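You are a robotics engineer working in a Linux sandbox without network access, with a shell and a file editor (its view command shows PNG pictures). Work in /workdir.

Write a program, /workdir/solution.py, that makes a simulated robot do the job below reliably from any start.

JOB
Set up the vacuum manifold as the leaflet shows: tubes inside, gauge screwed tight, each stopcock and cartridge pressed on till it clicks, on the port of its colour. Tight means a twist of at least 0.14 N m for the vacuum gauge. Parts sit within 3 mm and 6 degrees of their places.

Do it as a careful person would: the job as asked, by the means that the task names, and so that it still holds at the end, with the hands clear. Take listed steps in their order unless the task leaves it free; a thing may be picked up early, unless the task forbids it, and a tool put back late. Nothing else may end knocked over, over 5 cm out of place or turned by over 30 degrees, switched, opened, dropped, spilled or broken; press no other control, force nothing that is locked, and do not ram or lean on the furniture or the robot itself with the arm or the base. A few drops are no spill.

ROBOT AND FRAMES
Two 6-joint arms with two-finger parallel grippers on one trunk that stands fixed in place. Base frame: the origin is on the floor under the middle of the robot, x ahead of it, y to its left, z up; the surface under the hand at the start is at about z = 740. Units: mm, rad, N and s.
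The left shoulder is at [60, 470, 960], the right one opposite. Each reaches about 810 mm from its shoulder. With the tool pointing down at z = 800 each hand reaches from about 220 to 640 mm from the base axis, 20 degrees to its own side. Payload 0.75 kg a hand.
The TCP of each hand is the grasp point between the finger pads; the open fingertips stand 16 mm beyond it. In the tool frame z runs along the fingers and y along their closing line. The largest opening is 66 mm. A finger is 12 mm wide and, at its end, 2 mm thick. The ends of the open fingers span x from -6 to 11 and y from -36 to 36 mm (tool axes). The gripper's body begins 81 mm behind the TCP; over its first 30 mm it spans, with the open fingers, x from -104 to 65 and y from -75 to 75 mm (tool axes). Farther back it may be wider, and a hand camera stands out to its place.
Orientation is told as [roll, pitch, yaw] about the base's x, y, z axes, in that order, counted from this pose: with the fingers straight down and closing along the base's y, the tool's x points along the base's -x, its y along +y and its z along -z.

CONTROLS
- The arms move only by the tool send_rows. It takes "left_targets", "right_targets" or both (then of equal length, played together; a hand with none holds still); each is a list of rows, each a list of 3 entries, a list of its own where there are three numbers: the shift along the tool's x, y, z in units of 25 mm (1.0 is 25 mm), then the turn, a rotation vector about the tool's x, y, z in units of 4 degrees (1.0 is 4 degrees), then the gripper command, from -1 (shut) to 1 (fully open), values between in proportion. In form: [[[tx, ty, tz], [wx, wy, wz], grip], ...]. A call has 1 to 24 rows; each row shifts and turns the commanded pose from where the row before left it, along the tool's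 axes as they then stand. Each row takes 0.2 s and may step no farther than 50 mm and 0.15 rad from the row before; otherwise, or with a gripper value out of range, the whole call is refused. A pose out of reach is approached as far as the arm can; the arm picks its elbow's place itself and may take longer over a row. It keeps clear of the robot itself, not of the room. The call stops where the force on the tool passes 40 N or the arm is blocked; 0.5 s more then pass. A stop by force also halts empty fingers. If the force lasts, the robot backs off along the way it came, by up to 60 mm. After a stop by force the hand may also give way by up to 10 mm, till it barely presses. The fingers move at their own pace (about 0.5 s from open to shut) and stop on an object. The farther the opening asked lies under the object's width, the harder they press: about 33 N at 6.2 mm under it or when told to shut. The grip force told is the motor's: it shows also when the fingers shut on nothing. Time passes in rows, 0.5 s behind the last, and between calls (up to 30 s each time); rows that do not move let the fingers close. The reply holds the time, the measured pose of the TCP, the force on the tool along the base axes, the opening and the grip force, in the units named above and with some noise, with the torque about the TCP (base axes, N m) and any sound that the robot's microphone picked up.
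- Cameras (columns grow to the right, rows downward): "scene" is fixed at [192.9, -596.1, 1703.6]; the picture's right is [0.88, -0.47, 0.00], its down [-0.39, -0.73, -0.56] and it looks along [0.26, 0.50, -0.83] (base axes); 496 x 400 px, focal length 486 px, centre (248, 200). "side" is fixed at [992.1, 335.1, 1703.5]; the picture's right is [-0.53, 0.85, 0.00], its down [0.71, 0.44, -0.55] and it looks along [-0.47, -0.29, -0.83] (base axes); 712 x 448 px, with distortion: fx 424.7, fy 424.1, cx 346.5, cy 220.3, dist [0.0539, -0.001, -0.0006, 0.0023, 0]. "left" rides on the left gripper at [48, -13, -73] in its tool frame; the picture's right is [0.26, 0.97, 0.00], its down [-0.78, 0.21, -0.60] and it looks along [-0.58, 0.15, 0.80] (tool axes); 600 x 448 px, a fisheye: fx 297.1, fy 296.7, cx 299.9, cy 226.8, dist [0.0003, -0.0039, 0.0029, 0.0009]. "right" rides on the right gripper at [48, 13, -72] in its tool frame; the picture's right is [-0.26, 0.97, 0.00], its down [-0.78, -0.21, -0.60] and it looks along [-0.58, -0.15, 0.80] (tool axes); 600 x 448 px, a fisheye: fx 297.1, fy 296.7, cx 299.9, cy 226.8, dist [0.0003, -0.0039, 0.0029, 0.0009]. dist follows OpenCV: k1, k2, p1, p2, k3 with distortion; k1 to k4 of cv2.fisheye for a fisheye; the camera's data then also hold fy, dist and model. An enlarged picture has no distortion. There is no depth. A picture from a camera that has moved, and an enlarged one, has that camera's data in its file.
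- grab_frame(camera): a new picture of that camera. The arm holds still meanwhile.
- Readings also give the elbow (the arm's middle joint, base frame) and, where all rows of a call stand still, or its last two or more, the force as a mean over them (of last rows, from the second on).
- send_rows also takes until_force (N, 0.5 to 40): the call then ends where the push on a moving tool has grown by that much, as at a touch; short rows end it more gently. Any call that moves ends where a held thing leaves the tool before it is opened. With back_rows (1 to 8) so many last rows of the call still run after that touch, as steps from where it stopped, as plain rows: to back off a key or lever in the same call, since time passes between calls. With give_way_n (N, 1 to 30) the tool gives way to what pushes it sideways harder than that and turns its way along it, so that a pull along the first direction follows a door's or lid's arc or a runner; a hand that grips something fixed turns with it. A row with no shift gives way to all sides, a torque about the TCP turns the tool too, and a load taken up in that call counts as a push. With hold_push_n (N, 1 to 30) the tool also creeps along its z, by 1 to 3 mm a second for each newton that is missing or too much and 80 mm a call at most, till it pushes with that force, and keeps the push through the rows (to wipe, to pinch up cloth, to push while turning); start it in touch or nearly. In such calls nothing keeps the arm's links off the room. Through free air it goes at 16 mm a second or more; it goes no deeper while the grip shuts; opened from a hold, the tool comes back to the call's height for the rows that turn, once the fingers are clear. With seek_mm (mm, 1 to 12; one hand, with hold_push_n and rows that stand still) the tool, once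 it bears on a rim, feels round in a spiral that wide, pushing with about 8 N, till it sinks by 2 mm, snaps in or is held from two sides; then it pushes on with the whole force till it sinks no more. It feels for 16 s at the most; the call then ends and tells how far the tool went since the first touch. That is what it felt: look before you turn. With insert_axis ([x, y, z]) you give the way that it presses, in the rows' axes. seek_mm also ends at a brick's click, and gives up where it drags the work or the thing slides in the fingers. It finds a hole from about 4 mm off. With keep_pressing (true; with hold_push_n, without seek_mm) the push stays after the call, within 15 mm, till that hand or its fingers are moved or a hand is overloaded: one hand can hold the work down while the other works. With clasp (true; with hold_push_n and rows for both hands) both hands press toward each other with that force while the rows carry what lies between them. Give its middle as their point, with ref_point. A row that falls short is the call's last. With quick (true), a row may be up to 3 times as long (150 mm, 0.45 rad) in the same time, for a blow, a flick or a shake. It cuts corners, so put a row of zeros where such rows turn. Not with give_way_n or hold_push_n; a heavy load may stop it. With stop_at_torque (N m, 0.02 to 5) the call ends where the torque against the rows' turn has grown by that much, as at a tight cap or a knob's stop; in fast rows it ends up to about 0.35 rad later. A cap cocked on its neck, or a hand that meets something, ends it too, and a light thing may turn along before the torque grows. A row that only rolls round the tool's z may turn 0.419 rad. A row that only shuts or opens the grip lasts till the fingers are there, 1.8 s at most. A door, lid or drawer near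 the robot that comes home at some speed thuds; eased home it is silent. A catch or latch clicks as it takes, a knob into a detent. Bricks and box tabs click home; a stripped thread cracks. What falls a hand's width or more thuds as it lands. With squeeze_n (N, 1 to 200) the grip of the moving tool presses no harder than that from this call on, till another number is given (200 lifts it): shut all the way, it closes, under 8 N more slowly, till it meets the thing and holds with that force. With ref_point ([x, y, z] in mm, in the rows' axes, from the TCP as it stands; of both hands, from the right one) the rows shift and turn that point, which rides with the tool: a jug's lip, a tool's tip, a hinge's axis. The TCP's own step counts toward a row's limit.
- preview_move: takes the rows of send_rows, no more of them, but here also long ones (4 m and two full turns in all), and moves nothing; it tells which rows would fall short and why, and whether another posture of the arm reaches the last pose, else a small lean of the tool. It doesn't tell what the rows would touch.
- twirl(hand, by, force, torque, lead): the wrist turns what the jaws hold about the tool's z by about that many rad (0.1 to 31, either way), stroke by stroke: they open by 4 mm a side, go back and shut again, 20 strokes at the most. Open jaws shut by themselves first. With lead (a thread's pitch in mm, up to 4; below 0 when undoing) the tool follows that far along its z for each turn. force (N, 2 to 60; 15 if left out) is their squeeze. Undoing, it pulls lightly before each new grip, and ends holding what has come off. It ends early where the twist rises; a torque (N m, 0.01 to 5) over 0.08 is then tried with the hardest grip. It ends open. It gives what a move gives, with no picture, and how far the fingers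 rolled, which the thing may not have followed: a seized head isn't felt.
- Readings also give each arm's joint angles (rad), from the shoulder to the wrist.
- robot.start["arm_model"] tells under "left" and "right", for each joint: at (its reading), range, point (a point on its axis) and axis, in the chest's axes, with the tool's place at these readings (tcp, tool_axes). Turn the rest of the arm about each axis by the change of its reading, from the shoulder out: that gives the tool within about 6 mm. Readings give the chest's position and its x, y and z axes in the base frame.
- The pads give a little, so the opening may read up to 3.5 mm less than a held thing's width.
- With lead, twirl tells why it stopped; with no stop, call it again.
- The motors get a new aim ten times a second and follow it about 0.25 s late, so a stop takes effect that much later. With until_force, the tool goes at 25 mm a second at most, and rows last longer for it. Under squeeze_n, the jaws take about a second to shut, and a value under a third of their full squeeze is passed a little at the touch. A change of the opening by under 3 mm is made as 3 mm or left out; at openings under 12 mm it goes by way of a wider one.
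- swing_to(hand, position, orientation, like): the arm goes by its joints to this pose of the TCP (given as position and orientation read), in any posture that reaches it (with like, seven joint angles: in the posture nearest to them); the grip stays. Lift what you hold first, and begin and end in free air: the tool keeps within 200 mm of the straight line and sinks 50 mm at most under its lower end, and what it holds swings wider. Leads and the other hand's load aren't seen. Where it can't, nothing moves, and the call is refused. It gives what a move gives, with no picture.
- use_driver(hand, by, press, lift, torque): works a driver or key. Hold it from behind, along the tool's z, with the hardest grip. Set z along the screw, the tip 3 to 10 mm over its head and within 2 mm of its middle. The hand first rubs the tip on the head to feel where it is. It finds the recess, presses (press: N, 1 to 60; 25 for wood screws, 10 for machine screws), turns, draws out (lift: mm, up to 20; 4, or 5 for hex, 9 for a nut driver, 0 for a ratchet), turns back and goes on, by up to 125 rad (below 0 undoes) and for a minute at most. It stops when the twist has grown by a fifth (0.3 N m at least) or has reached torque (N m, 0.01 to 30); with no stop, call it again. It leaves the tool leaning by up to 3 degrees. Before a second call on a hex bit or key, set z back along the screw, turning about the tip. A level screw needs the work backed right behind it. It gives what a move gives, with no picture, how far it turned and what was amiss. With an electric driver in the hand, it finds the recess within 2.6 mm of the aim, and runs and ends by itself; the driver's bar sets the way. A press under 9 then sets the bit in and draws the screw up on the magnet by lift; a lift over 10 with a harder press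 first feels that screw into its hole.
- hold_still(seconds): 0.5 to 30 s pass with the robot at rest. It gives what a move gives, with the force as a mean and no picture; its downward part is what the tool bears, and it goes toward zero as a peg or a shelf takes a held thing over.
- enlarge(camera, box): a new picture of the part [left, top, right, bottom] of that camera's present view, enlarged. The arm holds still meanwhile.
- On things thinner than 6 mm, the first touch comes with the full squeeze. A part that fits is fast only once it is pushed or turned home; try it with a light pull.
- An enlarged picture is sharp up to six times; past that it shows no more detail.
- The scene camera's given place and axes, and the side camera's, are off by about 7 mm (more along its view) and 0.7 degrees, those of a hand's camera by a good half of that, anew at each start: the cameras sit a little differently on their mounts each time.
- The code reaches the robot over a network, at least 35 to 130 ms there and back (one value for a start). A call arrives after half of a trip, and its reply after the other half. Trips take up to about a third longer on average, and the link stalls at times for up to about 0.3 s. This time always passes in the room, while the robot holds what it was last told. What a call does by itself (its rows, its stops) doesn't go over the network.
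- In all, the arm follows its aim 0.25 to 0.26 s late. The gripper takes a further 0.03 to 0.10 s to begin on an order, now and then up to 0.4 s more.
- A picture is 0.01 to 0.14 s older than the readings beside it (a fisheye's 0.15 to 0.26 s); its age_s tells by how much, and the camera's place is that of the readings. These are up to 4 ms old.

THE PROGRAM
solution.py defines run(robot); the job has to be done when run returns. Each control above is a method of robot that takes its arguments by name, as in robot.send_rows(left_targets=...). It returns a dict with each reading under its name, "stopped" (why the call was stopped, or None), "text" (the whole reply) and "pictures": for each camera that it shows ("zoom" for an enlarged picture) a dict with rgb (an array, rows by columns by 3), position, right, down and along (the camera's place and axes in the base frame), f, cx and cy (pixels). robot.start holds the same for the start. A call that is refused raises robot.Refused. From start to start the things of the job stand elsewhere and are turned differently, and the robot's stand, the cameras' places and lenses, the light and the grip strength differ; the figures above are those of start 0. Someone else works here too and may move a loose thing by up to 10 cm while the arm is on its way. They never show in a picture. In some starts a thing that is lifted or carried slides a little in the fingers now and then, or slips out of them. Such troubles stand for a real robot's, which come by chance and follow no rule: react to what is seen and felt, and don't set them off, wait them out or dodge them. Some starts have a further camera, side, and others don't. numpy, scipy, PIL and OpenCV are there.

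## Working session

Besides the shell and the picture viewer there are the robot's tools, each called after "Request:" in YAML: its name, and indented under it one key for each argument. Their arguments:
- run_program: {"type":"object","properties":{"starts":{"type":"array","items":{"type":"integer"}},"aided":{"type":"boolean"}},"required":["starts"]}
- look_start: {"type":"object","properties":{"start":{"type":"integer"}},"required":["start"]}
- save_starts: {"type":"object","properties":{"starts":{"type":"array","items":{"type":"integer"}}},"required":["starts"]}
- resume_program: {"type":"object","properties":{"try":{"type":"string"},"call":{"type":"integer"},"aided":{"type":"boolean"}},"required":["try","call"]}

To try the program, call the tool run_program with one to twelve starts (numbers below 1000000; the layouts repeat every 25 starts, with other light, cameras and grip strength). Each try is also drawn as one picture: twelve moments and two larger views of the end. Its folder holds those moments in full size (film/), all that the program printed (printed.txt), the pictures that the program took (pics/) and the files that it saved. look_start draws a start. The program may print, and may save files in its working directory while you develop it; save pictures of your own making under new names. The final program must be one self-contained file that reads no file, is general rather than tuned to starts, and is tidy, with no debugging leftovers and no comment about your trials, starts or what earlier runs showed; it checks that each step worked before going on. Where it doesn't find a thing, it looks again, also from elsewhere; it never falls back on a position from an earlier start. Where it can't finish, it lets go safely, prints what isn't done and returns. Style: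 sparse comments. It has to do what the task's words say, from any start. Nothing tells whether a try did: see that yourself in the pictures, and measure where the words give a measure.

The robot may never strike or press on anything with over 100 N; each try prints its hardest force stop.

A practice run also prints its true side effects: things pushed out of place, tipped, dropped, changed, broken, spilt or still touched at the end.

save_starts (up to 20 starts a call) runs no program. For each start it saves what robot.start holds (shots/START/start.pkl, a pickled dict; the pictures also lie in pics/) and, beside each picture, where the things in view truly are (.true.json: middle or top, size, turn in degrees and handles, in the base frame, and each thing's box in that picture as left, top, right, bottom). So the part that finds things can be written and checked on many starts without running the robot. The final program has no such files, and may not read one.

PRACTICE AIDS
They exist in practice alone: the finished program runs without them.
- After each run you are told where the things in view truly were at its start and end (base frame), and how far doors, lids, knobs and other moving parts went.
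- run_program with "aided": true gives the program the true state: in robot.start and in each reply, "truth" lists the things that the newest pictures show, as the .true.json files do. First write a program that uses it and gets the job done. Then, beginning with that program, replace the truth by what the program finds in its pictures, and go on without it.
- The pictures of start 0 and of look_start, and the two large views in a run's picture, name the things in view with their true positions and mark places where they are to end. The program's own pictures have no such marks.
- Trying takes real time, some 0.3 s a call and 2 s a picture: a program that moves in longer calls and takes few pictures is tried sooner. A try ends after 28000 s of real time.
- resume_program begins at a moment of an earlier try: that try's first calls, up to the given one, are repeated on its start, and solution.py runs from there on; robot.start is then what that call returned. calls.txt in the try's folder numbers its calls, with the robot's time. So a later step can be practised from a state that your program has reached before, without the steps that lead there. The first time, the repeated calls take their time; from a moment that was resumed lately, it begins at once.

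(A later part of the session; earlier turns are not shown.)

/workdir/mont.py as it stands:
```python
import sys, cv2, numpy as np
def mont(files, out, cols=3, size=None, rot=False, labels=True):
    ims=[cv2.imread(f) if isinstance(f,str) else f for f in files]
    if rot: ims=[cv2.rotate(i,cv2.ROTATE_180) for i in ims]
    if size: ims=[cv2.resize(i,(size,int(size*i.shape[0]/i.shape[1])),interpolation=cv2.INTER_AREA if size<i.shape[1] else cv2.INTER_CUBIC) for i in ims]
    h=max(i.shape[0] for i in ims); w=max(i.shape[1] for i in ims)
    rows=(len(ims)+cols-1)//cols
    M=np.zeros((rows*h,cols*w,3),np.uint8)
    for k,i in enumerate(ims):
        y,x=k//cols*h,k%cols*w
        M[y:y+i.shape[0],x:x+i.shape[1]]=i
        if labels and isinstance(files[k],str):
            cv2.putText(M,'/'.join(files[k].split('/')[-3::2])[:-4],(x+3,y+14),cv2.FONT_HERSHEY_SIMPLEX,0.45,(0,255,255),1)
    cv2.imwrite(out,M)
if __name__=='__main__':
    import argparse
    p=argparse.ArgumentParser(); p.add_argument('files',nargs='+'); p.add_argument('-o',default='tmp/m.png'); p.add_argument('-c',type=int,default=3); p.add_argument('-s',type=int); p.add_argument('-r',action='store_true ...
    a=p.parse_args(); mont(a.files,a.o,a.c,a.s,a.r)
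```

```bash
cd /workdir; cat runs/004_start0/printed.txt
```

```text
/workdir/runs/004_start0 ['.link', 'solution.py', 'printed.txt', 'pics'] True 2
4.12.0 1.16.1 2.3.5
start 0.0 [350.0, -292.9, 1052.4] [-0.005, 0.009, 0.002] [0.2, 0.2, -0.3] None ['scene', 'right', 'left', 'side']
time_s: 0.8
left_position: [289.6, 15.7, 1058.5]
left_orientation: [0.012, 0.007, 0.0]
left_contact_force: [-2.5, 3.9, -3.1]
left_mean force: [-1.9, 3.34, -2.65]
left_wrist_torque: [-0.19, -0.17, 0.0]
left_finger_gap: 65.9
left_grasp_force: 0.0
left_joint angles: [1.101, 0.639, 0.0, 0.616, 0.002, 1.901, 1.101]
left_elbow: [162.0, 268.1, 1165.1]
right_position: [350.0, -292.9, 1052.4]
right_orientation: [-0.005, 0.009, 0.002]
right_contact_force: [2.1, 0.2, 1.0]
right_mean force: [1.09, 1.15, 0.79]
right_wrist_torque: [-0.09, 0.03, 0.0]
right_finger_gap: 65.9
right_grasp_force: 0.1
right_joint angles: [0.548, -0.058, 0.0, 1.663, 0.0, 1.546, 0.546]
right_elbow: [96.1, -447.9, 1262.9]
right joints allow a turn about the tool's z of: [2.443, -3.491]
chest position: [0.1, 0.3, 959.8]
chest axes: [[1.0, 0.0, 0.0], [0.0, 1.0, 0.0], [0.0, 0.0, 1.0]]
dict_keys(['stopped', 'text', 'time_s', 'left_position', 'left_orientation', 'left_contact_force', 'left_mean force', 'left_wrist_torque', 'left_finger_gap', 'left_grasp_force', 'left_joint angles', 'left_elbow', 'right_position', 'right_orientation', 'right_contact_force', 'right_mean force', 'right_wrist_torque', 'right_finger_gap', 'right_grasp_force', 'right_joint angles', 'right_elbow', "right joints allow a turn about the tool's z of", 'chest position', 'chest axes', 'pictures'])
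0.2838165760040283
zero 1.5 [350.0, -293.0, 1052.4] [-0.005, 0.009, 0.002] [0.7, 1.1, 0.9] None []
zero 2.3 [350.0, -293.0, 1052.4] [-0.005, 0.009, 0.002] [1.1, 1.3, 1.0] None []
zero 3.0 [349.9, -293.0, 1052.3] [-0.005, 0.009, 0.002] [1.7, 1.0, 1.2] None []
ax0 1 3.8 [349.9, -293.0, 1052.3] [-0.005, 0.009, 0.002] [4.3, 2.5, 2.7] None []
ax0 1 4.5 [349.9, -293.0, 1052.3] [-0.005, 0.009, 0.002] [3.0, 2.5, 2.2] None []
ax0 1 5.3 [349.4, -292.9, 1051.8] [-0.007, 0.01, 0.002] [7.8, 4.1, 5.6] None []
ax0 1 6.0 [347.9, -292.8, 1050.0] [-0.009, 0.016, 0.001] [9.5, 4.8, 5.2] None []
ax0 1 6.8 [347.5, -293.0, 1049.1] [-0.01, 0.016, 0.001] [9.4, 5.0, 5.0] None []
ax0 1 7.5 [346.6, -292.4, 1048.8] [-0.01, 0.017, 0.001] [10.1, 5.5, 5.2] None []
ax0 1 8.3 [346.4, -292.4, 1048.7] [-0.01, 0.017, 0.001] [11.5, 5.1, 3.1] None []
ax0 -1 9.0 [346.3, -292.4, 1048.7] [-0.011, 0.019, 0.002] [10.1, 4.6, 3.4] None []
ax0 -1 9.8 [346.2, -292.4, 1048.7] [-0.011, 0.019, 0.002] [6.8, 3.9, 2.1] None []
ax0 -1 10.5 [346.2, -292.4, 1048.7] [-0.01, 0.018, 0.002] [2.1, 1.2, -2.3] None []
ax0 -1 11.3 [346.2, -292.4, 1048.9] [-0.01, 0.018, 0.002] [0.4, 1.8, -3.6] None []
ax0 -1 12.0 [346.7, -292.4, 1049.5] [-0.009, 0.016, 0.002] [-5.6, -1.7, -6.6] None []
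ax0 -1 12.8 [347.0, -292.6, 1049.7] [-0.009, 0.016, 0.002] [-5.2, -2.5, -4.9] None []
ax0 -1 13.5 [348.3, -292.7, 1051.1] [-0.007, 0.012, 0.002] [-6.9, -4.0, -6.6] None []
ax1 1 14.3 [348.5, -292.6, 1051.3] [-0.005, 0.01, 0.002] [-5.6, -3.7, -4.4] None []
ax1 1 15.0 [349.1, -292.4, 1052.4] [-0.003, 0.009, 0.002] [-6.8, -4.9, -6.0] None []
ax1 1 15.8 [349.1, -291.9, 1052.7] [-0.004, 0.007, 0.002] [-7.0, -4.8, -4.8] None []
ax1 1 16.5 [348.7, -291.2, 1053.2] [-0.003, 0.005, 0.001] [-7.4, -5.9, -5.0] None []
ax1 1 17.3 [348.6, -290.3, 1053.4] [-0.002, 0.005, 0.001] [-7.6, -5.7, -4.9] None []
ax1 1 18.0 [348.6, -288.7, 1054.1] [-0.002, 0.004, 0.001] [-9.3, -6.3, -6.1] None []
ax1 1 18.8 [348.5, -288.2, 1054.2] [-0.002, 0.004, 0.001] [-7.4, -5.9, -4.2] None []
ax1 -1 19.5 [348.7, -288.0, 1054.2] [-0.002, 0.004, 0.001] [-6.7, -5.1, -4.0] None []
ax1 -1 20.3 [348.8, -287.9, 1054.2] [0.0, 0.003, 0.002] [-4.8, -2.3, -1.5] None []
ax1 -1 21.0 [348.8, -287.9, 1054.2] [0.0, 0.003, 0.002] [-1.4, -0.8, 0.3] None []
ax1 -1 21.8 [349.6, -289.0, 1054.3] [0.0, 0.003, 0.002] [-0.3, 1.3, 1.6] None []
ax1 -1 22.5 [349.8, -289.4, 1054.2] [-0.002, 0.003, 0.002] [0.6, 1.5, 2.7] None []
ax1 -1 23.3 [350.1, -290.4, 1053.9] [-0.002, 0.003, 0.002] [4.1, 3.5, 3.8] None []
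ax1 -1 24.0 [350.6, -291.4, 1054.0] [-0.002, 0.003, 0.002] [2.9, 3.4, 2.3] None []
ax2 1 24.8 [350.6, -291.6, 1052.8] [-0.002, 0.005, 0.002] [5.6, 4.2, 5.5] None []
ax2 1 25.5 [349.9, -292.0, 1051.4] [-0.003, 0.007, 0.001] [4.9, 3.4, 5.0] None []
ax2 1 26.3 [350.0, -291.9, 1050.9] [-0.003, 0.007, 0.001] [5.3, 2.4, 5.0] None []
ax2 1 27.0 [349.9, -292.2, 1049.2] [-0.003, 0.007, 0.001] [5.3, 3.1, 4.3] None []
ax2 1 27.8 [350.2, -292.1, 1049.0] [-0.002, 0.007, 0.001] [3.8, 3.0, 4.5] None []
ax2 1 28.5 [350.0, -292.1, 1047.4] [-0.003, 0.007, 0.001] [5.2, 2.9, 4.0] None []
ax2 1 29.3 [350.3, -292.0, 1047.2] [-0.002, 0.005, 0.002] [4.8, 2.6, 4.8] None []
ax2 -1 30.0 [350.2, -292.0, 1047.0] [-0.002, 0.005, 0.002] [4.7, 3.5, 2.9] None []
ax2 -1 30.8 [350.2, -292.1, 1047.0] [-0.002, 0.005, 0.002] [-0.2, -0.8, -0.7] None []
ax2 -1 31.5 [349.8, -292.3, 1047.1] [-0.004, 0.009, 0.002] [-3.0, -1.0, -3.4] None []
ax2 -1 32.3 [349.1, -292.8, 1047.3] [-0.005, 0.011, 0.002] [-4.7, -2.3, -5.5] None []
ax2 -1 33.0 [348.9, -292.9, 1048.2] [-0.005, 0.012, 0.002] [-5.7, -3.4, -7.3] None []
ax2 -1 33.8 [348.9, -293.0, 1048.9] [-0.007, 0.012, 0.002] [-6.1, -3.4, -6.3] None []
ax2 -1 34.5 [348.8, -293.1, 1049.4] [-0.007, 0.014, 0.002] [-5.0, -3.2, -6.6] None []
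13.21995759010315
down100 35.9 [349.9, -292.3, 959.6] [0.003, -0.004, 0.002] [0.5, 1.0, 5.2] None []
hold 36.9 [349.7, -292.3, 958.5] [0.003, -0.004, 0.002] [1.1, 0.0, 5.5] None []
time_s: 36.9
left_position: [290.4, 16.2, 1059.1]
left_orientation: [0.012, 0.008, 0.002]
left_contact_force: [-0.8, -0.7, -0.6]
left_mean force: [-0.07, 0.54, 0.0]
left_wrist_torque: [-0.02, -0.05, 0.01]
left_finger_gap: 65.9
left_grasp_force: 0.1
left_joint angles: [1.1, 0.641, 0.0, 0.614, 0.003, 1.904, 1.101]
left_elbow: [163.0, 267.8, 1165.0]
right_position: [349.7, -292.3, 958.5]
right_orientation: [0.003, -0.004, 0.002]
right_contact_force: [1.1, 0.0, 5.5]
right_mean force: [0.9, 0.9, 5.56]
right_wrist_torque: [-0.15, 0.24, -0.05]
right_finger_gap: 65.9
right_grasp_force: 0.3
right_joint angles: [0.55, -0.009, 0.0, 1.929, 0.002, 1.218, 0.546]
right_elbow: [108.1, -439.8, 1261.1]
chest position: [0.1, 0.3, 959.8]
chest axes: [[1.0, 0.0, 0.0], [0.0, 1.0, 0.0], [0.0, 0.0, 1.0]]
hold 38.5 [349.5, -292.4, 958.2] [0.003, -0.004, 0.002] [0.3, 0.0, 4.8] None []
up100 39.8 [349.8, -292.8, 1043.0] [-0.016, 0.028, 0.002] [1.0, 0.7, -5.7] None []
hold 41.4 [350.1, -293.1, 1044.1] [-0.016, 0.028, 0.002] [3.1, 1.4, -4.7] None []
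{'stopped': None, 'text': 'right hand would fall short: row 1 (row 1: joint 5 at its end (1 is at the shoulder); short by 330.0 mm and 0.0 rad; no clear posture reaches the last pose from here)', 'right hand would fall short': 'row 1 (row 1: joint 5 at its end (1 is at the shoulder); short by 330.0 mm and 0.0 rad; no clear posture reaches the last pose from here)', 'pictures': {}}
taken dict_keys(['stopped', 'text', 'taken', 'pictures'])
16.551629066467285
```

```bash
cd /workdir; cat > kin.py <<'EOF'
import numpy as np
from scipy.spatial.transform import Rotation as Ro
R0=np.diag([-1.,1.,-1.])
def rot(v): return Ro.from_rotvec(v).as_matrix()
def rvec(R): return Ro.from_matrix(R).as_rotvec()
def pose(R,p):
    T=np.eye(4); T[:3,:3]=R; T[:3,3]=p; return T
def inv(T):
    return pose(T[:3,:3].T,-T[:3,:3].T@T[:3,3])
def rpy(o): return Ro.from_euler('xyz',o).as_matrix()@R0
def read(r,h): return pose(rpy(r[h+'_orientation']),r[h+'_position'])
J=[0,1,3,4,5,6]
class Kin:
    def __init__(s,start,h):
        m=start['arm_model'][h]
        s.at=np.array(m['at'])[J]; s.pt=np.array(m['point'])[J]+[0,0,960]; ax=np.array(m['axis'])[J]; s.ax=ax/np.linalg.norm(ax,axis=1)[:,None]
        s.T0=pose(Ro.from_matrix(np.array(m['tool_axes']).T).as_matrix(),np.array(m['tcp'])+[0,0,960])
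    def fk(s,q,jac=False):
        T=np.eye(4); A=[];P=[]
        for i in range(6):
            A.append(T[:3,:3]@s.ax[i]); P.append(T[:3,:3]@s.pt[i]+T[:3,3])
            R=rot(s.ax[i]*(q[i]-s.at[i])); T=T@pose(R,s.pt[i]-R@s.pt[i])
        T=T@s.T0
        if not jac: return T
        A=np.array(A);P=np.array(P)
        return T,np.vstack([np.cross(A,T[:3,3]-P).T,A.T])
    def ik(s,T,q):
        q=np.array(q,float)
        for _ in range(30):
            F,Jm=s.fk(q,True)
            e=np.r_[T[:3,3]-F[:3,3],rvec(T[:3,:3]@F[:3,:3].T)]
            d=np.linalg.solve(Jm,e); m=np.abs(d).max()
            q+=d*min(1,0.3/max(m,1e-9))
            if m<1e-7: break
        return q
def rows(A,B,g,step=40,ang=0.12,n=None):
    d=B[:3,3]-A[:3,3]; w=rvec(A[:3,:3].T@B[:3,:3])
    n=n or max(1,int(np.ceil(max(np.linalg.norm(d)/step,np.linalg.norm(w)/ang))))
    out=[]
    for i in range(n):
        R=A[:3,:3]@rot(w*i/n)
        out.append([list(R.T@d/n/25),list(np.degrees(w/n)/4),g])
    return out
EOF
cat > solution.py <<'EOF'
import numpy as np, sys, pickle
sys.path.insert(0,'/workdir')
from kin import *
def run(robot):
    log=[]
    rng=np.random.default_rng(0)
    C={h:read(robot.start,h) for h in ('left','right')}
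    def go(Ts,tag):
        n=max(len(rows(C[h],Ts[h],1)) for h in Ts)
        r=robot.send_rows(**{h+'_targets':rows(C[h],Ts[h],1,n=n)+[[[0,0,0],[0,0,0],1]] for h in Ts})
        C.update(Ts)
        log.append((tag,dict(C),r))
        if r['stopped']: print(r['stopped'])
    for k in range(8):
        base={'left':pose(rpy([0,0,rng.uniform(-1.5,0.5)]),[rng.uniform(380,560),rng.uniform(200,380),rng.uniform(900,980)]),
          'right':pose(rpy([0,0,rng.uniform(0,1.6)]),[rng.uniform(380,560),rng.uniform(-350,-150),rng.uniform(900,980)])}
        go(base,'far')
        go(base,'same')
        for j in range(8):
            s=[15,8,4,2][j%4]
            go({h:pose(rot(rng.normal(size=3)*s/400)@base[h][:3,:3],base[h][:3,3]+rng.normal(size=3)*s) for h in base},'near')
        r=robot.hold_still(seconds=3); log.append(('hold',dict(C),r))
    s=dict(robot.start); s.pop('pictures')
    pickle.dump((s,log),open('log.pkl','wb'))
EOF
```

```text
(no output)
```

Request:
run_program:
  starts: [0,1]

```text
start 0: the program ran to its end; ended at 118 s after 88 calls; force stops 0; side effects: none; picture: runs/005_start0/film.png
truly, at the start (base frame, mm): manifold tank middle [463.0, 67.0, 793.0], turned -68.0 degrees; tube carrier middle [404.0, 356.0, 786.0], turned -118.0 degrees; manifold lid middle [621.0, 362.0, 763.0], turned -88.0 degrees; collection tube middle [682.0, -258.0, 787.0], turned -104.0 degrees; collection tube middle [672.0, -297.0, 787.0], turned -104.0 degrees; collection tube middle [663.0, -336.0, 787.0], turned -104.0 degrees; collection tube middle [653.0, -375.0, 787.0], turned -104.0 degrees; collection tube middle [643.0, -414.0, 787.0], turned -104.0 degrees; red stopcock middle [357.0, -212.0, 764.0], turned -98.0 degrees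; red cartridge middle [558.0, -243.0, 782.0], turned -89.0 degrees; yellow stopcock middle [346.0, -292.0, 764.0], turned -98.0 degrees; yellow cartridge middle [556.0, -123.0, 782.0], turned -89.0 degrees; green stopcock middle [368.0, -133.0, 764.0], turned -98.0 degrees; green cartridge middle [558.0, -283.0, 782.0], turned -89.0 degrees; blue stopcock middle [362.0, -173.0, 764.0], turned -98.0 degrees; blue cartridge middle [557.0, -203.0, 782.0], turned -89.0 degrees
truly, at the end (base frame, mm): manifold tank middle [463.0, 67.0, 793.0], turned -68.0 degrees; tube carrier middle [404.0, 356.0, 786.0], turned -118.0 degrees; manifold lid middle [621.0, 362.0, 763.0], turned -88.0 degrees; collection tube middle [682.0, -258.0, 787.0], turned -104.0 degrees; collection tube middle [672.0, -297.0, 787.0], turned -104.0 degrees; collection tube middle [663.0, -336.0, 787.0], turned -104.0 degrees; collection tube middle [653.0, -375.0, 787.0], turned -104.0 degrees; collection tube middle [643.0, -414.0, 787.0], turned -104.0 degrees; red stopcock middle [357.0, -212.0, 764.0], turned -98.0 degrees; red cartridge middle [558.0, -243.0, 782.0], turned -89.0 degrees; yellow stopcock middle [346.0, -292.0, 764.0], turned -98.0 degrees; yellow cartridge middle [556.0, -123.0, 782.0], turned -89.0 degrees; green stopcock middle [368.0, -133.0, 764.0], turned -98.0 degrees; green cartridge middle [558.0, -283.0, 782.0], turned -89.0 degrees; blue stopcock middle [362.0, -173.0, 764.0], turned -98.0 degrees; blue cartridge middle [557.0, -203.0, 782.0], turned -89.0 degrees

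start 1: the program ran to its end; ended at 125 s after 88 calls; force stops 0; side effects: none; picture: runs/005_start1/film.png
truly, at the start (base frame, mm): manifold tank middle [452.0, 61.0, 793.0], turned -76.0 degrees; tube carrier middle [382.0, 381.0, 786.0], turned -72.0 degrees; manifold lid middle [626.0, 384.0, 763.0], turned -88.0 degrees; collection tube middle [651.0, -254.0, 787.0], turned -80.0 degrees; collection tube middle [658.0, -294.0, 787.0], turned -80.0 degrees; collection tube middle [664.0, -333.0, 787.0], turned -80.0 degrees; collection tube middle [671.0, -372.0, 787.0], turned -80.0 degrees; collection tube middle [678.0, -412.0, 787.0], turned -80.0 degrees; red stopcock middle [339.0, -247.0, 764.0], turned -73.0 degrees; red cartridge middle [578.0, -275.0, 782.0], turned -86.0 degrees; yellow stopcock middle [363.0, -323.0, 764.0], turned -73.0 degrees; yellow cartridge middle [569.0, -155.0, 782.0], turned -86.0 degrees; green stopcock middle [315.0, -171.0, 764.0], turned -73.0 degrees; green cartridge middle [581.0, -315.0, 782.0], turned -86.0 degrees; blue stopcock middle [327.0, -209.0, 764.0], turned -73.0 degrees; blue cartridge middle [575.0, -235.0, 782.0], turned -86.0 degrees
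truly, at the end (base frame, mm): manifold tank middle [452.0, 61.0, 793.0], turned -76.0 degrees; tube carrier middle [382.0, 381.0, 786.0], turned -72.0 degrees; manifold lid middle [626.0, 384.0, 763.0], turned -88.0 degrees; collection tube middle [651.0, -254.0, 787.0], turned -80.0 degrees; collection tube middle [658.0, -294.0, 787.0], turned -80.0 degrees; collection tube middle [664.0, -333.0, 787.0], turned -80.0 degrees; collection tube middle [671.0, -372.0, 787.0], turned -80.0 degrees; collection tube middle [678.0, -412.0, 787.0], turned -80.0 degrees; red stopcock middle [339.0, -247.0, 764.0], turned -73.0 degrees; red cartridge middle [578.0, -275.0, 782.0], turned -86.0 degrees; yellow stopcock middle [363.0, -323.0, 764.0], turned -73.0 degrees; yellow cartridge middle [569.0, -155.0, 782.0], turned -86.0 degrees; green stopcock middle [315.0, -171.0, 764.0], turned -73.0 degrees; green cartridge middle [581.0, -315.0, 782.0], turned -86.0 degrees; blue stopcock middle [327.0, -209.0, 764.0], turned -73.0 degrees; blue cartridge middle [575.0, -235.0, 782.0], turned -86.0 degrees
```

```bash
cd /workdir; ls runs; cat > t.py <<'EOF'
import pickle,sys
from kin import *
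np.set_printoptions(precision=1,suppress=True,linewidth=200)
s,log=pickle.load(open('runs/005_start0/log.pkl','rb'))
for h in ('right',):
    K=Kin(s,h)
    for tag,C,r in log[:44]:
        q=np.array(r[h+'_joint angles'])[J]
        T=read(r,h); F,Jm=K.fk(q,True)
        qm=K.ik(T,q); qc=K.ik(C[h],q)
        f=r.get(h+'_mean force',r[h+'_contact_force'])
        tau=-(Jm[:3].T@np.array(f)/1000+Jm[3:].T@np.array(r[h+'_wrist_torque']))
        print(tag,'fkerr',(F-T)[:3,3],(qm-q)*1000,'cmd-meas',(C[h]-T)[:3,3],'e',(qc-qm)*1000,'tau',tau*10)
EOF
python3 t.py
```

```text
002_start0
003_start0
004_start0
005_start0
005_start1
far fkerr [ 0.2 -0.6 -0.1] [ 1.1  1.8 -3.5  0.1  3.   0.5] cmd-meas [ 0.8 -1.9 -2.1] e [ -2.8  -4.5  15.3  -2.7 -13.7  -4.1] tau [ -8.  -24.5 -55.6  -3.4 -43.6  -0.6]
same fkerr [ 0.1 -0.5 -0.1] [ 1.4  0.4 -1.  -1.3  0.4  0.7] cmd-meas [ 0.7 -1.8 -2.1] e [ -3.   -3.1  12.7  -1.3 -11.1  -4.3] tau [ -2.6 -15.9 -40.7  -1.6 -33.3  -0.4]
near fkerr [0.2 0.  0.3] [ 0.1  1.3 -1.4  0.1  2.4 -0.4] cmd-meas [-1.2  0.7  1.9] e [  4.5 -10.3  12.5  -6.1  -7.6   5. ] tau [ -0.2 -23.  -42.3  -1.7 -31.2   0.6]
near fkerr [-0.2  0.3  0.2] [-0.9  0.4 -0.   0.4 -0.3 -0.1] cmd-meas [-1.4 -1.5  5.7] e [ -2.7 -24.7  25.4   3.5 -14.3  -1.4] tau [-1.  25.9 40.4  0.8 25.6 -0.5]
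near fkerr [ 0.1 -0.2  0.1] [ 0.5 -0.4  0.9 -0.1 -0.9 -1.3] cmd-meas [-1.   1.5 -1.8] e [ 1.8 -3.7 13.   4.3 -9.8  1.5] tau [ -2.3 -33.6 -60.3   0.3 -48.2  -0.2]
near fkerr [-0.   0.  -0.2] [-0.5 -0.2 -0.2  1.1  0.3 -2. ] cmd-meas [ 0.2 -1.8 16.6] e [ -1.1 -38.   13.1  -5.8  -7.8   3.4] tau [-2.7 25.7 63.1 -2.3 50.3 -0.5]
near fkerr [-0.2  0.7  0.2] [-1.  -0.3  1.3 -0.9 -0.3  0.5] cmd-meas [-1.2  2.1 17.1] e [  2.3 -34.5   6.3   5.6  -7.    2. ] tau [ 3.7  1.  22.9  1.7 23.8  0.1]
near fkerr [0.3 0.  0.4] [ 0.2 -0.3  1.9  0.2 -0.4 -1.2] cmd-meas [-0.3 -1.4 14.8] e [  0.1 -32.1   9.3  -5.8  -4.9  -0.9] tau [-3.7 20.  54.8 -2.5 47.1 -0. ]
near fkerr [-0.1 -0.1 -0.2] [ 0.4  0.6 -2.  -0.7  1.   0.2] cmd-meas [ 0.3 -0.  -2.4] e [ 1.6  2.2  4.  -5.  -4.5  0.4] tau [  5.5 -30.1 -59.9   1.5 -48.4  -0.3]
near fkerr [-0.2  0.4 -0. ] [-1.1 -1.6  2.8  0.6 -2.3 -1.8] cmd-meas [-0.9  1.  14.3] e [  3.6 -34.1  14.1  -3.3  -9.8   3.6] tau [-2.  16.8 53.  -1.4 45.5  0.4]
hold fkerr [ 0.4 -0.1  0.7] [-0.5 -0.6  3.3  2.6 -1.8 -1.2] cmd-meas [-0.6  0.8 13.9] e [  3.1 -33.1  13.6  -3.3 -10.3   3. ] tau [ 1.9 12.4 42.8  0.1 37.5  0.6]
far fkerr [-0.1  0.3  0.3] [-0.7  1.6 -1.2 -0.4  1.9  1.8] cmd-meas [-0.8  1.3  8.4] e [  1.5 -25.9   9.1   5.1  -7.9   0.3] tau [ 3.8 -1.3 43.5  2.8 28.5  0.8]
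same fkerr [-0.2  0.2  0.2] [-0.6  1.1 -1.  -0.4  1.3  1.9] cmd-meas [-0.6  1.4  8.5] e [  1.4 -25.4   7.9   5.1  -7.3   0.2] tau [ 2.1 -0.9 41.4  2.  27.2  0.6]
near fkerr [-0.2  0.1 -0.1] [-1.  -0.1 -0.4  1.5  0.2 -1.4] cmd-meas [ 2.3  1.2 -2.7] e [-3.6 10.9 -7.3  6.3 -4.4 -5.1] tau [ -3.4  -8.3 -40.4   0.  -26.6  -0.1]
near fkerr [-0.2  0.3 -0.3] [-0.4  0.1 -1.4 -1.   2.6  0.5] cmd-meas [ 2.   3.5 13.1] e [  2.4 -26.5  -6.9   2.7  -0.1  -3. ] tau [  1.  -25.  -11.   -0.6   5.7  -0.1]
near fkerr [0.2 0.1 0.1] [ 0.2  0.3 -0.2 -0.1  1.3 -0.3] cmd-meas [0.5 0.6 8.4] e [ -1.1 -23.    3.8   3.7  -2.9  -2.9] tau [ 0.   2.3 43.5  0.9 26.7  0.2]
near fkerr [ 0.4 -0.2  0.1] [ 1.1 -0.   0.6 -0.5 -0.3  0.7] cmd-meas [1.5 3.7 3.8] e [ 3.8 -6.8 -3.7  1.9 -9.   3.4] tau [  2.2 -16.  -24.8  -0.1 -12.1  -0.6]
near fkerr [-0.   0.2 -0.2] [-0.4 -1.1  1.1  0.2 -1.  -1.4] cmd-meas [ 0.9  3.  -2.3] e [ 3.4 11.1 -8.9  1.5 -1.9 -0.7] tau [  3.1  -8.  -42.3  -0.5 -28.   -0.6]
near fkerr [ 0.2 -0.8 -0.3] [ 1.3  0.2 -1.4  0.8  0.4 -0.6] cmd-meas [-2.1 -0.1  6. ] e [  0.8 -19.    7.2   5.7   2.3   0.8] tau [ 3.   0.5 37.3  3.4 27.9  0.7]
near fkerr [0.1 0.4 0.3] [-1.   0.1  1.   0.7 -0.  -1.4] cmd-meas [ 1.8  1.  11.9] e [ -2.9 -27.7  -1.2   4.5  -0.2  -5.6] tau [  2.7 -20.3  -0.7   1.6  10.4  -0.1]
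near fkerr [ 0.2 -0.   0.1] [ 0.8  0.4 -0.2 -1.1  0.9  2.1] cmd-meas [ 0.1 -0.3  2.6] e [ -6.1 -11.    7.3  12.5  -7.9 -12.3] tau [-2.4  5.4 27.6 -0.3 14.3 -0.1]
hold fkerr [0.4 0.4 0. ] [-0.5 -0.2  0.4  1.   2.4 -0. ] cmd-meas [0.3 0.1 2.8] e [ -4.8 -10.4   5.7  10.4  -7.4 -10.1] tau [-3.   5.9 25.6 -0.4 13.2 -0.2]
far fkerr [-0.  -0.1  0.1] [-0.3 -1.1  2.5  1.1 -2.1  0.8] cmd-meas [ 0.9 -1.3 -2.4] e [-3.1  6.6 -4.3  0.7  3.1  4.4] tau [ -2.6 -35.5 -57.5   0.1 -49.1   0.2]
same fkerr [0.3 0.2 0. ] [-0.5 -1.2  2.3  1.1  0.2  0.6] cmd-meas [ 0.7 -1.3 -2.6] e [-2.9  4.7 -0.2  0.7  0.8  4.5] tau [ -3.9 -32.1 -55.2  -0.5 -48.8   0.3]
near fkerr [ 0.   0.3 -0.1] [-0.3  0.5 -1.2 -0.4  1.4  0.2] cmd-meas [14.2 10.   0.7] e [ 5.   9.5  1.2 -6.   2.5 22.1] tau [-3.3  5.7  4.1 -1.6  2.2  0.4]
near fkerr [-0.1  0.2 -0.5] [-0.2 -0.4 -1.  -0.8  1.  -0.4] cmd-meas [13.6  8.8 15.3] e [   6.    65.2 -165.9   -8.9   89.3   19.3] tau [ 0.7 15.1 56.   0.2 42.5 -0.1]
near fkerr [-0.1 -0.3  0.2] [ 0.5  1.6 -2.4 -0.1  0.9 -1.3] cmd-meas [13.8 12.5 -2.9] e [   9.4  153.1 -271.3   -4.6  140.7   15.9] tau [  2.6 -25.5 -50.3   2.1 -37.3  -0.6]
near fkerr [-0.2  0.4  0.1] [-1.1  0.   0.3  0.6 -0.3 -1.1] cmd-meas [14.9  8.8 -3.1] e [   5.4  148.8 -262.9  -12.6  139.    20.8] tau [-4.1 10.5  2.2 -2.  -5.3 -0.6]
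near fkerr [ 0.4 -0.1 -0.3] [ 0.3 -1.1  0.9  0.5  0.3  0.5] cmd-meas [13.2  9.3 14.4] e [   5.7   65.6 -162.3   -3.1   87.7   24.6] tau [ 0.2 12.3 54.  -1.9 41.  -0.3]
near fkerr [ 0.7 -0.4  0.2] [ 1.2 -0.4  1.4  0.5  0.7  0.4] cmd-meas [14.7 10.9 -2.4] e [   9.5  131.9 -230.4  -12.9  122.5   19.5] tau [  1.2 -16.9 -51.7  -0.3 -40.6   0.4]
near fkerr [ 0.2 -0.3  0.1] [ 0.1 -0.5  1.2  1.5 -0.8 -0.4] cmd-meas [14.3 11.6 -2.8] e [   9.5  161.5 -287.2   -9.5  152.9   16.3] tau [  0.5 -26.5 -55.7  -0.5 -41.8  -0.3]
near fkerr [-0.2  0.6  0.6] [-0.9  1.5 -0.8 -0.8  1.4 -0.3] cmd-meas [12.6 11.8 -5.2] e [  10.7  147.4 -252.9   -8.6  134.6   20. ] tau [ 7.8 24.1 23.8  3.9  9.5  0.3]
hold fkerr [-0.   0.5  0.2] [-0.8  0.5 -0.3  0.1  1.3 -0.2] cmd-meas [13.2 11.9 -3.3] e [  10.7  146.4 -257.4   -9.5  135.7   19.9] tau [ 2.3 22.6 20.8  1.1  7.3 -0.7]
far fkerr [ 0.2 -0.1 -0.1] [ 0.3 -0.1 -0.2  0.1  1.1 -2.6] cmd-meas [13.6  9.2 13.1] e [  10.6   35.8 -105.6   -8.9   64.6   32. ] tau [-3.5  5.6 46.7 -0.7 30.4  0.9]
same fkerr [-0.2 -0.2  0.3] [ 0.1  1.5 -1.5  0.1  0.8 -0.7] cmd-meas [13.7  9.3 13.1] e [  10.7   36.2 -106.3   -8.9   64.9   30.1] tau [-2.1  2.4 46.1 -0.7 31.2  0.4]
near fkerr [ 0.  -0.6 -0.3] [ 0.7  0.2 -1.5  1.2  1.2 -0.1] cmd-meas [11.5  9.9  6. ] e [ 15.4  41.9 -92.2 -14.4  55.9  33.8] tau [ 0.3  8.5 33.9  1.  18.9  0.8]
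near fkerr [-0.3 -0.  -0.4] [-0.1 -0.8  0.1 -0.3 -1.3  0.5] cmd-meas [15.8 10.4 17.4] e [  12.4   35.3 -119.3  -14.4   72.8   29.7] tau [ -3.4 -26.8 -15.7  -1.1   1.8   0.2]
near fkerr [ 0.1 -0.2  0. ] [-0.   0.5 -0.7  1.   0.8  1.3] cmd-meas [14.2  9.5  7.5] e [  11.4   56.2 -119.8  -11.8   75.3   22.2] tau [  2.3 -17.3 -31.   -0.3 -13.7  -0.6]
near fkerr [ 0.  -0.1 -0.2] [ 0.6 -0.1 -0.6 -1.   0.9  0.1] cmd-meas [12.4  9.1 10.4] e [ 10.7  35.8 -96.1  -7.   57.1  27.8] tau [-4.1  7.9 43.5 -1.2 26.7 -0.1]
near fkerr [-0.   0.  -0.4] [ 0.2 -1.2  0.4 -0.7 -0.4  0.4] cmd-meas [13.8 12.1  6. ] e [  18.4   64.7 -127.2  -15.8   75.4   24.3] tau [  2.1 -27.1 -40.2  -1.5 -16.4  -1. ]
near fkerr [ 0.2 -0.5 -0.4] [ 0.8 -1.2  0.4  0.7 -0.2 -1.5] cmd-meas [11.  10.5  0.8] e [  15.1   63.2 -108.2  -10.3   69.4   32.7] tau [ 5.9 18.1 27.6  3.2 10.7  0.5]
near fkerr [ 0.1 -0.  -0.7] [ 0.5 -1.  -0.8 -1.   1.7  1.5] cmd-meas [12.3  8.1 13.5] e [   9.4   37.5 -109.1   -7.6   75.    26.2] tau [-3.4 -3.3 30.  -0.9 26.2 -0.2]
near fkerr [-0.4 -0.  -0.7] [ 0.1 -1.9  0.7 -0.9 -2.2  2.2] cmd-meas [12.3 10.9 14. ] e [  16.5   33.9 -105.5  -12.4   69.5   33. ] tau [ 5.7  2.3 46.6  1.1 31.4  0.1]
hold fkerr [0.4 0.1 0.6] [ 0.5  0.6  1.2 -0.9 -0.1  0.5] cmd-meas [12.7 10.9 13.7] e [  16.2   35.5 -106.9  -12.4   69.4   32.7] tau [ 2.7 -0.  40.1 -0.2 28.2 -0.1]
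```

```bash
cd /workdir; cat >> kin.py <<'EOF'
def tool(head,tilt,p):
    """heading and tilt in degrees: the fingers lean towards the heading"""
    return pose(rot([0,0,np.radians(head)])@rot([0,-np.radians(tilt),0])@R0,p)
def to_rpy(T): return Ro.from_matrix(T[:3,:3]@R0.T).as_euler('xyz')
def fish(pic,P):
    d=np.asarray(P,float)-pic['position']
    x,y,z=d@pic['right'],d@pic['down'],d@pic['along']
    r=np.hypot(x,y); th=np.arctan2(r,z); k=pic['dist']
    td=th*(1+k[0]*th**2+k[1]*th**4+k[2]*th**6+k[3]*th**8)
    return np.stack([pic['cx']+pic['f']*x*td/r,pic['cy']+pic['fy']*y*td/r],-1)
EOF
cat > solution.py <<'EOF'
import numpy as np, sys, pickle, time
sys.path.insert(0,'/workdir')
from kin import *
def run(robot):
    log=[]
    def swing(h,T):
        try:
            r=robot.swing_to(hand=h,position=list(T[:3,3]),orientation=list(to_rpy(T)))
        except robot.Refused as e:
            print('refused',h,T[:3,3],e); return None
        a=read(r,h); t=r['time_s']
        r=robot.hold_still(seconds=1)
        b=read(r,h)
        print(h,t,T[:3,3].round(),(a-T)[:3,3].round(1),(b-T)[:3,3].round(1),rvec(b[:3,:3]@T[:3,:3].T).round(3),r[h+'_joint angles'],r[h+'_mean force'],r['stopped'])
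        return r
    def view(h,head,tilt,target,dist,boxes):
        T=tool(head,tilt,[0,0,0])
        cam=np.array([48,13 if h=='right' else -13,-72]); d=np.array([-0.45,-0.12 if h=='right' else .12,0.88])
        T[:3,3]=np.array(target)-T[:3,:3]@(cam+d*dist)
        r=swing(h,T)
        if r is None: return
        p=robot.grab_frame(camera=h)['pictures'][h]
        pics=[p]
        c=fish(p,target)
        for b in boxes:
            box=[max(0,c[0]-b),max(0,c[1]-b),min(600,c[0]+b),min(448,c[1]+b)]
            z=robot.enlarge(camera=h,box=[int(v) for v in box])['pictures']['zoom']; z['box']=[int(v) for v in box]
            pics.append(z)
        log.append((h,T,r,pics))
    view('left',0,0,[600,362,770],280,[150])
    view('left',-50,10,[600,362,770],260,[150])
    view('left',-90,20,[600,362,770],260,[150])
    view('left',0,35,[600,362,770],250,[150])
    view('left',0,0,[404,356,790],280,[150])
    view('left',-50,10,[404,356,790],260,[150])
    view('left',-110,20,[404,356,790],260,[150])
    view('left',40,20,[404,356,790],260,[150])
    view('left',-30,10,[463,67,845],260,[170])
    view('left',-70,25,[463,67,845],280,[170])
    view('left',0,10,[463,67,845],260,[170])
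    swing('left',tool(-30,0,[350,300,1000]))
    view('right',0,0,[355,-230,770],260,[170])
    view('right',80,0,[355,-230,770],260,[150])
    view('right',80,30,[357,-212,770],170,[150,60])
    view('right',0,30,[357,-212,770],160,[150,60])
    view('right',0,30,[338,-350,770],160,[150,70])
    view('right',40,10,[558,-203,800],240,[150])
    view('right',80,30,[558,-243,800],190,[150,70])
    view('right',0,35,[558,-243,800],180,[150,70])
    view('right',20,30,[663,-336,800],200,[150,70])
    view('right',60,35,[663,-336,800],220,[150,70])
    s=dict(robot.start)
    pickle.dump((s,log),open('log.pkl','wb'))
EOF
```

```text
(no output)
```

Request:
run_program:
  starts: [0]

```text
start 0: the program ran to its end; ended at 81 s after 93 calls; force stops 0; side effects: none; picture: runs/006_start0/film.png
truly, at the start (base frame, mm): manifold tank middle [463.0, 67.0, 793.0], turned -68.0 degrees; tube carrier middle [404.0, 356.0, 786.0], turned -118.0 degrees; manifold lid middle [621.0, 362.0, 763.0], turned -88.0 degrees; collection tube middle [682.0, -258.0, 787.0], turned -104.0 degrees; collection tube middle [672.0, -297.0, 787.0], turned -104.0 degrees; collection tube middle [663.0, -336.0, 787.0], turned -104.0 degrees; collection tube middle [653.0, -375.0, 787.0], turned -104.0 degrees; collection tube middle [643.0, -414.0, 787.0], turned -104.0 degrees; red stopcock middle [357.0, -212.0, 764.0], turned -98.0 degrees; red cartridge middle [558.0, -243.0, 782.0], turned -89.0 degrees; yellow stopcock middle [346.0, -292.0, 764.0], turned -98.0 degrees; yellow cartridge middle [556.0, -123.0, 782.0], turned -89.0 degrees; green stopcock middle [368.0, -133.0, 764.0], turned -98.0 degrees; green cartridge middle [558.0, -283.0, 782.0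], turned -89.0 degrees; blue stopcock middle [362.0, -173.0, 764.0], turned -98.0 degrees; blue cartridge middle [557.0, -203.0, 782.0], turned -89.0 degrees
truly, at the end (base frame, mm): manifold tank middle [463.0, 67.0, 793.0], turned -68.0 degrees; tube carrier middle [404.0, 356.0, 786.0], turned -118.0 degrees; manifold lid middle [621.0, 362.0, 763.0], turned -88.0 degrees; collection tube middle [682.0, -258.0, 787.0], turned -104.0 degrees; collection tube middle [672.0, -297.0, 787.0], turned -104.0 degrees; collection tube middle [663.0, -336.0, 787.0], turned -104.0 degrees; collection tube middle [653.0, -375.0, 787.0], turned -104.0 degrees; collection tube middle [643.0, -414.0, 787.0], turned -104.0 degrees; red stopcock middle [357.0, -212.0, 764.0], turned -98.0 degrees; red cartridge middle [558.0, -243.0, 782.0], turned -89.0 degrees; yellow stopcock middle [346.0, -292.0, 764.0], turned -98.0 degrees; yellow cartridge middle [556.0, -123.0, 782.0], turned -89.0 degrees; green stopcock middle [368.0, -133.0, 764.0], turned -98.0 degrees; green cartridge middle [558.0, -283.0, 782.0], turned -89.0 degrees; blue stopcock middle [362.0, -173.0, 764.0], turned -98.0 degrees; blue cartridge middle [557.0, -203.0, 782.0], turned -89.0 degrees
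02 0.01  0.001] [-0.169, 0.243, 0.0, 1.812, 0.311, 1.288, -2.204] [-10.47, -2.68, -1.01] None
left 29.1 [325. 266. 914.] [-0.8  2.1 -9.5] [-1.   2.2 -9.5] [ 0.023  0.023 -0.   ] [0.859, 0.065, 0.0, 2.082, -0.4, 1.058, 1.759] [7.91, -8.26, -1.4] None
left 32.5 [371.  99. 987.] [-0.7  3.1 -6.8] [-0.7  2.6 -6.4] [0.012 0.011 0.006] [0.895, 0.34, 0.0, 1.379, -0.066, 1.276, 0.391] [-8.18, 10.74, -3.67] None
left 35.8 [394. 196. 970.] [ -1.   -0.4 -14.9] [ -1.5  -0.2 -15.4] [ 0.024  0.031 -0.006] [0.572, 0.106, 0.0, 1.854, 0.332, 0.895, -0.822] [10.61, -7.65, 0.13] None
left 39.5 [368.  49. 987.] [-0.7  2.6 -7.5] [-0.5  2.5 -7.4] [0.016 0.013 0.001] [0.993, 0.532, 0.0, 1.073, -0.145, 1.459, 1.002] [-8.73, 14.56, -4.06] None
left 42.8 [ 350.  300. 1000.] [  0.3  -1.8 -10. ] [  0.   -0.7 -10.5] [0.018 0.028 0.002] [0.532, -0.026, 0.0, 1.84, 0.0, 1.361, 0.01] [9.56, -6.77, 2.11] None
right 45.5 [ 286. -212.  927.] [ 1.4 -1.1  0.7] [ 0.8 -1.1 -0.3] [0.    0.001 0.   ] [0.846, 0.045, 0.0, 1.976, 0.002, 1.122, 0.845] [1.26, 0.34, 5.55] None
right 49.1 [ 325. -295.  927.] [-1.7  0.6 -9. ] [-1.3  0.1 -9.3] [-0.019  0.025 -0.003] [0.588, -0.002, 0.0, 2.068, -0.003, 1.107, -0.806] [9.48, 7.22, -0.74] None
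right 52.6 [ 339. -273.  823.] [-0.3  1.4  0.4] [-0.6  0.9 -0.1] [0.001 0.006 0.001] [0.363, 0.18, 0.0, 2.368, 1.0, 0.539, -1.899] [1.97, 0.93, 5.09] None
right 56.4 [ 302. -206.  818.] [-1.6 -3.6 -2.6] [-1.7 -3.2 -2.5] [-0.01   0.009  0.003] [1.075, 0.241, 0.0, 2.304, 2.176, -0.56, -1.244] [-3.0, -8.52, 2.88] None
right 59.3 [ 283. -344.  818.] [-1.3 -0.9 -5.3] [-2.8 -2.1 -5.6] [-0.016  0.018 -0.002] [0.801, -0.016, 0.0, 2.738, 1.73, -0.372, -1.009] [3.58, 5.76, -6.48] None
right 63.6 [ 484. -244.  927.] [-4.3 -0.5 -6. ] [-4.  -0.7 -5.8] [-0.002  0.013  0.005] [0.473, 0.365, 0.0, 1.55, 0.051, 1.07, -0.251] [-12.0, -5.78, -1.52] None
right 67.0 [ 534. -320.  864.] [-1.1  0.6 -2.5] [-1.2  0.7 -2.9] [-0.003  0.005  0.   ] [0.115, 0.529, 0.0, 1.583, 0.616, 0.97, -1.623] [2.28, 0.45, 4.56] None
right 71.3 [ 481. -234.  852.] [ -2.7  -3.1 -18.6] [ -3.3  -3.2 -18.8] [-0.02   0.033 -0.001] [0.653, 0.414, 0.0, 1.936, 2.288, -0.475, -1.785] [8.98, 5.69, -7.7] None
right 76.1 [ 576. -356.  869.] [-4.8  1.2 -6.7] [-4.3  0.3 -6.7] [-0.005  0.015  0.005] [0.19, 0.436, 0.0, 1.735, 0.176, 0.475, -0.304] [-9.91, -1.02, 0.8] None
right 79.4 [ 596. -426.  870.] [-4.1  1.  -7.4] [-3.9  0.7 -7.2] [-0.002  0.021  0.002] [-0.113, 0.6, 0.0, 1.477, 0.7, 0.946, -1.545] [-13.76, 2.33, 1.78] None
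```

```bash
cd /workdir; cat runs/006_start0/printed.txt; cat > t.py <<'EOF'
import pickle
from mont import mont
s,log=pickle.load(open('runs/006_start0/log.pkl','rb'))
mont([l[3][1]['rgb'][...,::-1].copy() for l in log if l[0]=='left'],'tmp/a.png',cols=4,size=480)
mont([p['rgb'][...,::-1].copy() for l in log if l[0]=='right' for p in l[3][1:]],'tmp/b.png',cols=5,size=400)
for l in log[:4]:
    for p in l[3][1:]: print(p['box'],p['f'],p['cx'],p['cy'],p['rgb'].shape)
EOF
python3 t.py
```

```text
left 1.7 [522. 341. 944.] [ -1.9  -1.2 -20.8] [ -1.9  -0.3 -20.8] [ 0.012  0.045 -0.002] [0.274, 0.499, 0.0, 1.312, 0.0, 1.377, 0.271] [15.45, -4.82, -0.49] None
left 4.9 [525. 423. 912.] [ -3.1  -0.3 -18.8] [ -3.4  -0.3 -18.7] [ 0.006  0.041 -0.003] [0.049, 0.407, 0.0, 1.578, 0.14, 1.086, -0.885] [14.76, -1.22, -1.62] None
left 8.0 [582. 480. 894.] [-3.1 -0.9 -7.3] [-2.7 -1.  -7.5] [0.004 0.016 0.003] [-0.147, 0.696, 0.0, 1.138, 0.344, 1.388, -1.791] [-16.57, -3.08, -0.74] None
left 12.3 [462. 345. 854.] [ -1.8   2.  -13.4] [ -2.4   2.4 -13.2] [0.012 0.03  0.001] [0.407, 0.225, 0.0, 2.227, 2.145, -0.272, -1.824] [9.67, -2.73, -7.17] None
left 17.1 [326. 335. 964.] [ -2.9   1.3 -11.9] [ -2.6   1.3 -11.4] [ 0.01   0.03  -0.002] [0.466, -0.119, 0.0, 2.073, 0.003, 1.22, 0.463] [1.31, -0.08, -6.98] None
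left 20.5 [329. 417. 932.] [-1.  -0.3 -6.2] [-1.2 -0.3 -6. ] [ 0.004  0.027 -0.004] [0.108, -0.236, 0.0, 2.299, 0.143, 0.984, -0.843] [9.66, -2.15, -0.12] None
left 23.9 [427. 474. 914.] [-3.4 -0.4 -4. ] [-2.6 -0.3 -4.2] [0.002 0.01  0.001] [-0.169, 0.243, 0.0, 1.812, 0.311, 1.288, -2.204] [-10.47, -2.68, -1.01] None
left 29.1 [325. 266. 914.] [-0.8  2.1 -9.5] [-1.   2.2 -9.5] [ 0.023  0.023 -0.   ] [0.859, 0.065, 0.0, 2.082, -0.4, 1.058, 1.759] [7.91, -8.26, -1.4] None
left 32.5 [371.  99. 987.] [-0.7  3.1 -6.8] [-0.7  2.6 -6.4] [0.012 0.011 0.006] [0.895, 0.34, 0.0, 1.379, -0.066, 1.276, 0.391] [-8.18, 10.74, -3.67] None
left 35.8 [394. 196. 970.] [ -1.   -0.4 -14.9] [ -1.5  -0.2 -15.4] [ 0.024  0.031 -0.006] [0.572, 0.106, 0.0, 1.854, 0.332, 0.895, -0.822] [10.61, -7.65, 0.13] None
left 39.5 [368.  49. 987.] [-0.7  2.6 -7.5] [-0.5  2.5 -7.4] [0.016 0.013 0.001] [0.993, 0.532, 0.0, 1.073, -0.145, 1.459, 1.002] [-8.73, 14.56, -4.06] None
left 42.8 [ 350.  300. 1000.] [  0.3  -1.8 -10. ] [  0.   -0.7 -10.5] [0.018 0.028 0.002] [0.532, -0.026, 0.0, 1.84, 0.0, 1.361, 0.01] [9.56, -6.77, 2.11] None
right 45.5 [ 286. -212.  927.] [ 1.4 -1.1  0.7] [ 0.8 -1.1 -0.3] [0.    0.001 0.   ] [0.846, 0.045, 0.0, 1.976, 0.002, 1.122, 0.845] [1.26, 0.34, 5.55] None
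right 49.1 [ 325. -295.  927.] [-1.7  0.6 -9. ] [-1.3  0.1 -9.3] [-0.019  0.025 -0.003] [0.588, -0.002, 0.0, 2.068, -0.003, 1.107, -0.806] [9.48, 7.22, -0.74] None
right 52.6 [ 339. -273.  823.] [-0.3  1.4  0.4] [-0.6  0.9 -0.1] [0.001 0.006 0.001] [0.363, 0.18, 0.0, 2.368, 1.0, 0.539, -1.899] [1.97, 0.93, 5.09] None
right 56.4 [ 302. -206.  818.] [-1.6 -3.6 -2.6] [-1.7 -3.2 -2.5] [-0.01   0.009  0.003] [1.075, 0.241, 0.0, 2.304, 2.176, -0.56, -1.244] [-3.0, -8.52, 2.88] None
right 59.3 [ 283. -344.  818.] [-1.3 -0.9 -5.3] [-2.8 -2.1 -5.6] [-0.016  0.018 -0.002] [0.801, -0.016, 0.0, 2.738, 1.73, -0.372, -1.009] [3.58, 5.76, -6.48] None
right 63.6 [ 484. -244.  927.] [-4.3 -0.5 -6. ] [-4.  -0.7 -5.8] [-0.002  0.013  0.005] [0.473, 0.365, 0.0, 1.55, 0.051, 1.07, -0.251] [-12.0, -5.78, -1.52] None
right 67.0 [ 534. -320.  864.] [-1.1  0.6 -2.5] [-1.2  0.7 -2.9] [-0.003  0.005  0.   ] [0.115, 0.529, 0.0, 1.583, 0.616, 0.97, -1.623] [2.28, 0.45, 4.56] None
right 71.3 [ 481. -234.  852.] [ -2.7  -3.1 -18.6] [ -3.3  -3.2 -18.8] [-0.02   0.033 -0.001] [0.653, 0.414, 0.0, 1.936, 2.288, -0.475, -1.785] [8.98, 5.69, -7.7] None
right 76.1 [ 576. -356.  869.] [-4.8  1.2 -6.7] [-4.3  0.3 -6.7] [-0.005  0.015  0.005] [0.19, 0.436, 0.0, 1.735, 0.176, 0.475, -0.304] [-9.91, -1.02, 0.8] None
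right 79.4 [ 596. -426.  870.] [-4.1  1.  -7.4] [-3.9  0.7 -7.2] [-0.002  0.021  0.002] [-0.113, 0.6, 0.0, 1.477, 0.7, 0.946, -1.545] [-13.76, 2.33, 1.78] None
[144, 52, 444, 352] 469.4 314.4 359.1 (600, 600, 3)
[153, 56, 453, 356] 472.9 292.2 349.6 (600, 600, 3)
[153, 40, 453, 340] 458.8 292.1 385.9 (600, 600, 3)
[140, 51, 440, 351] 467.9 324.2 361.8 (600, 600, 3)
```

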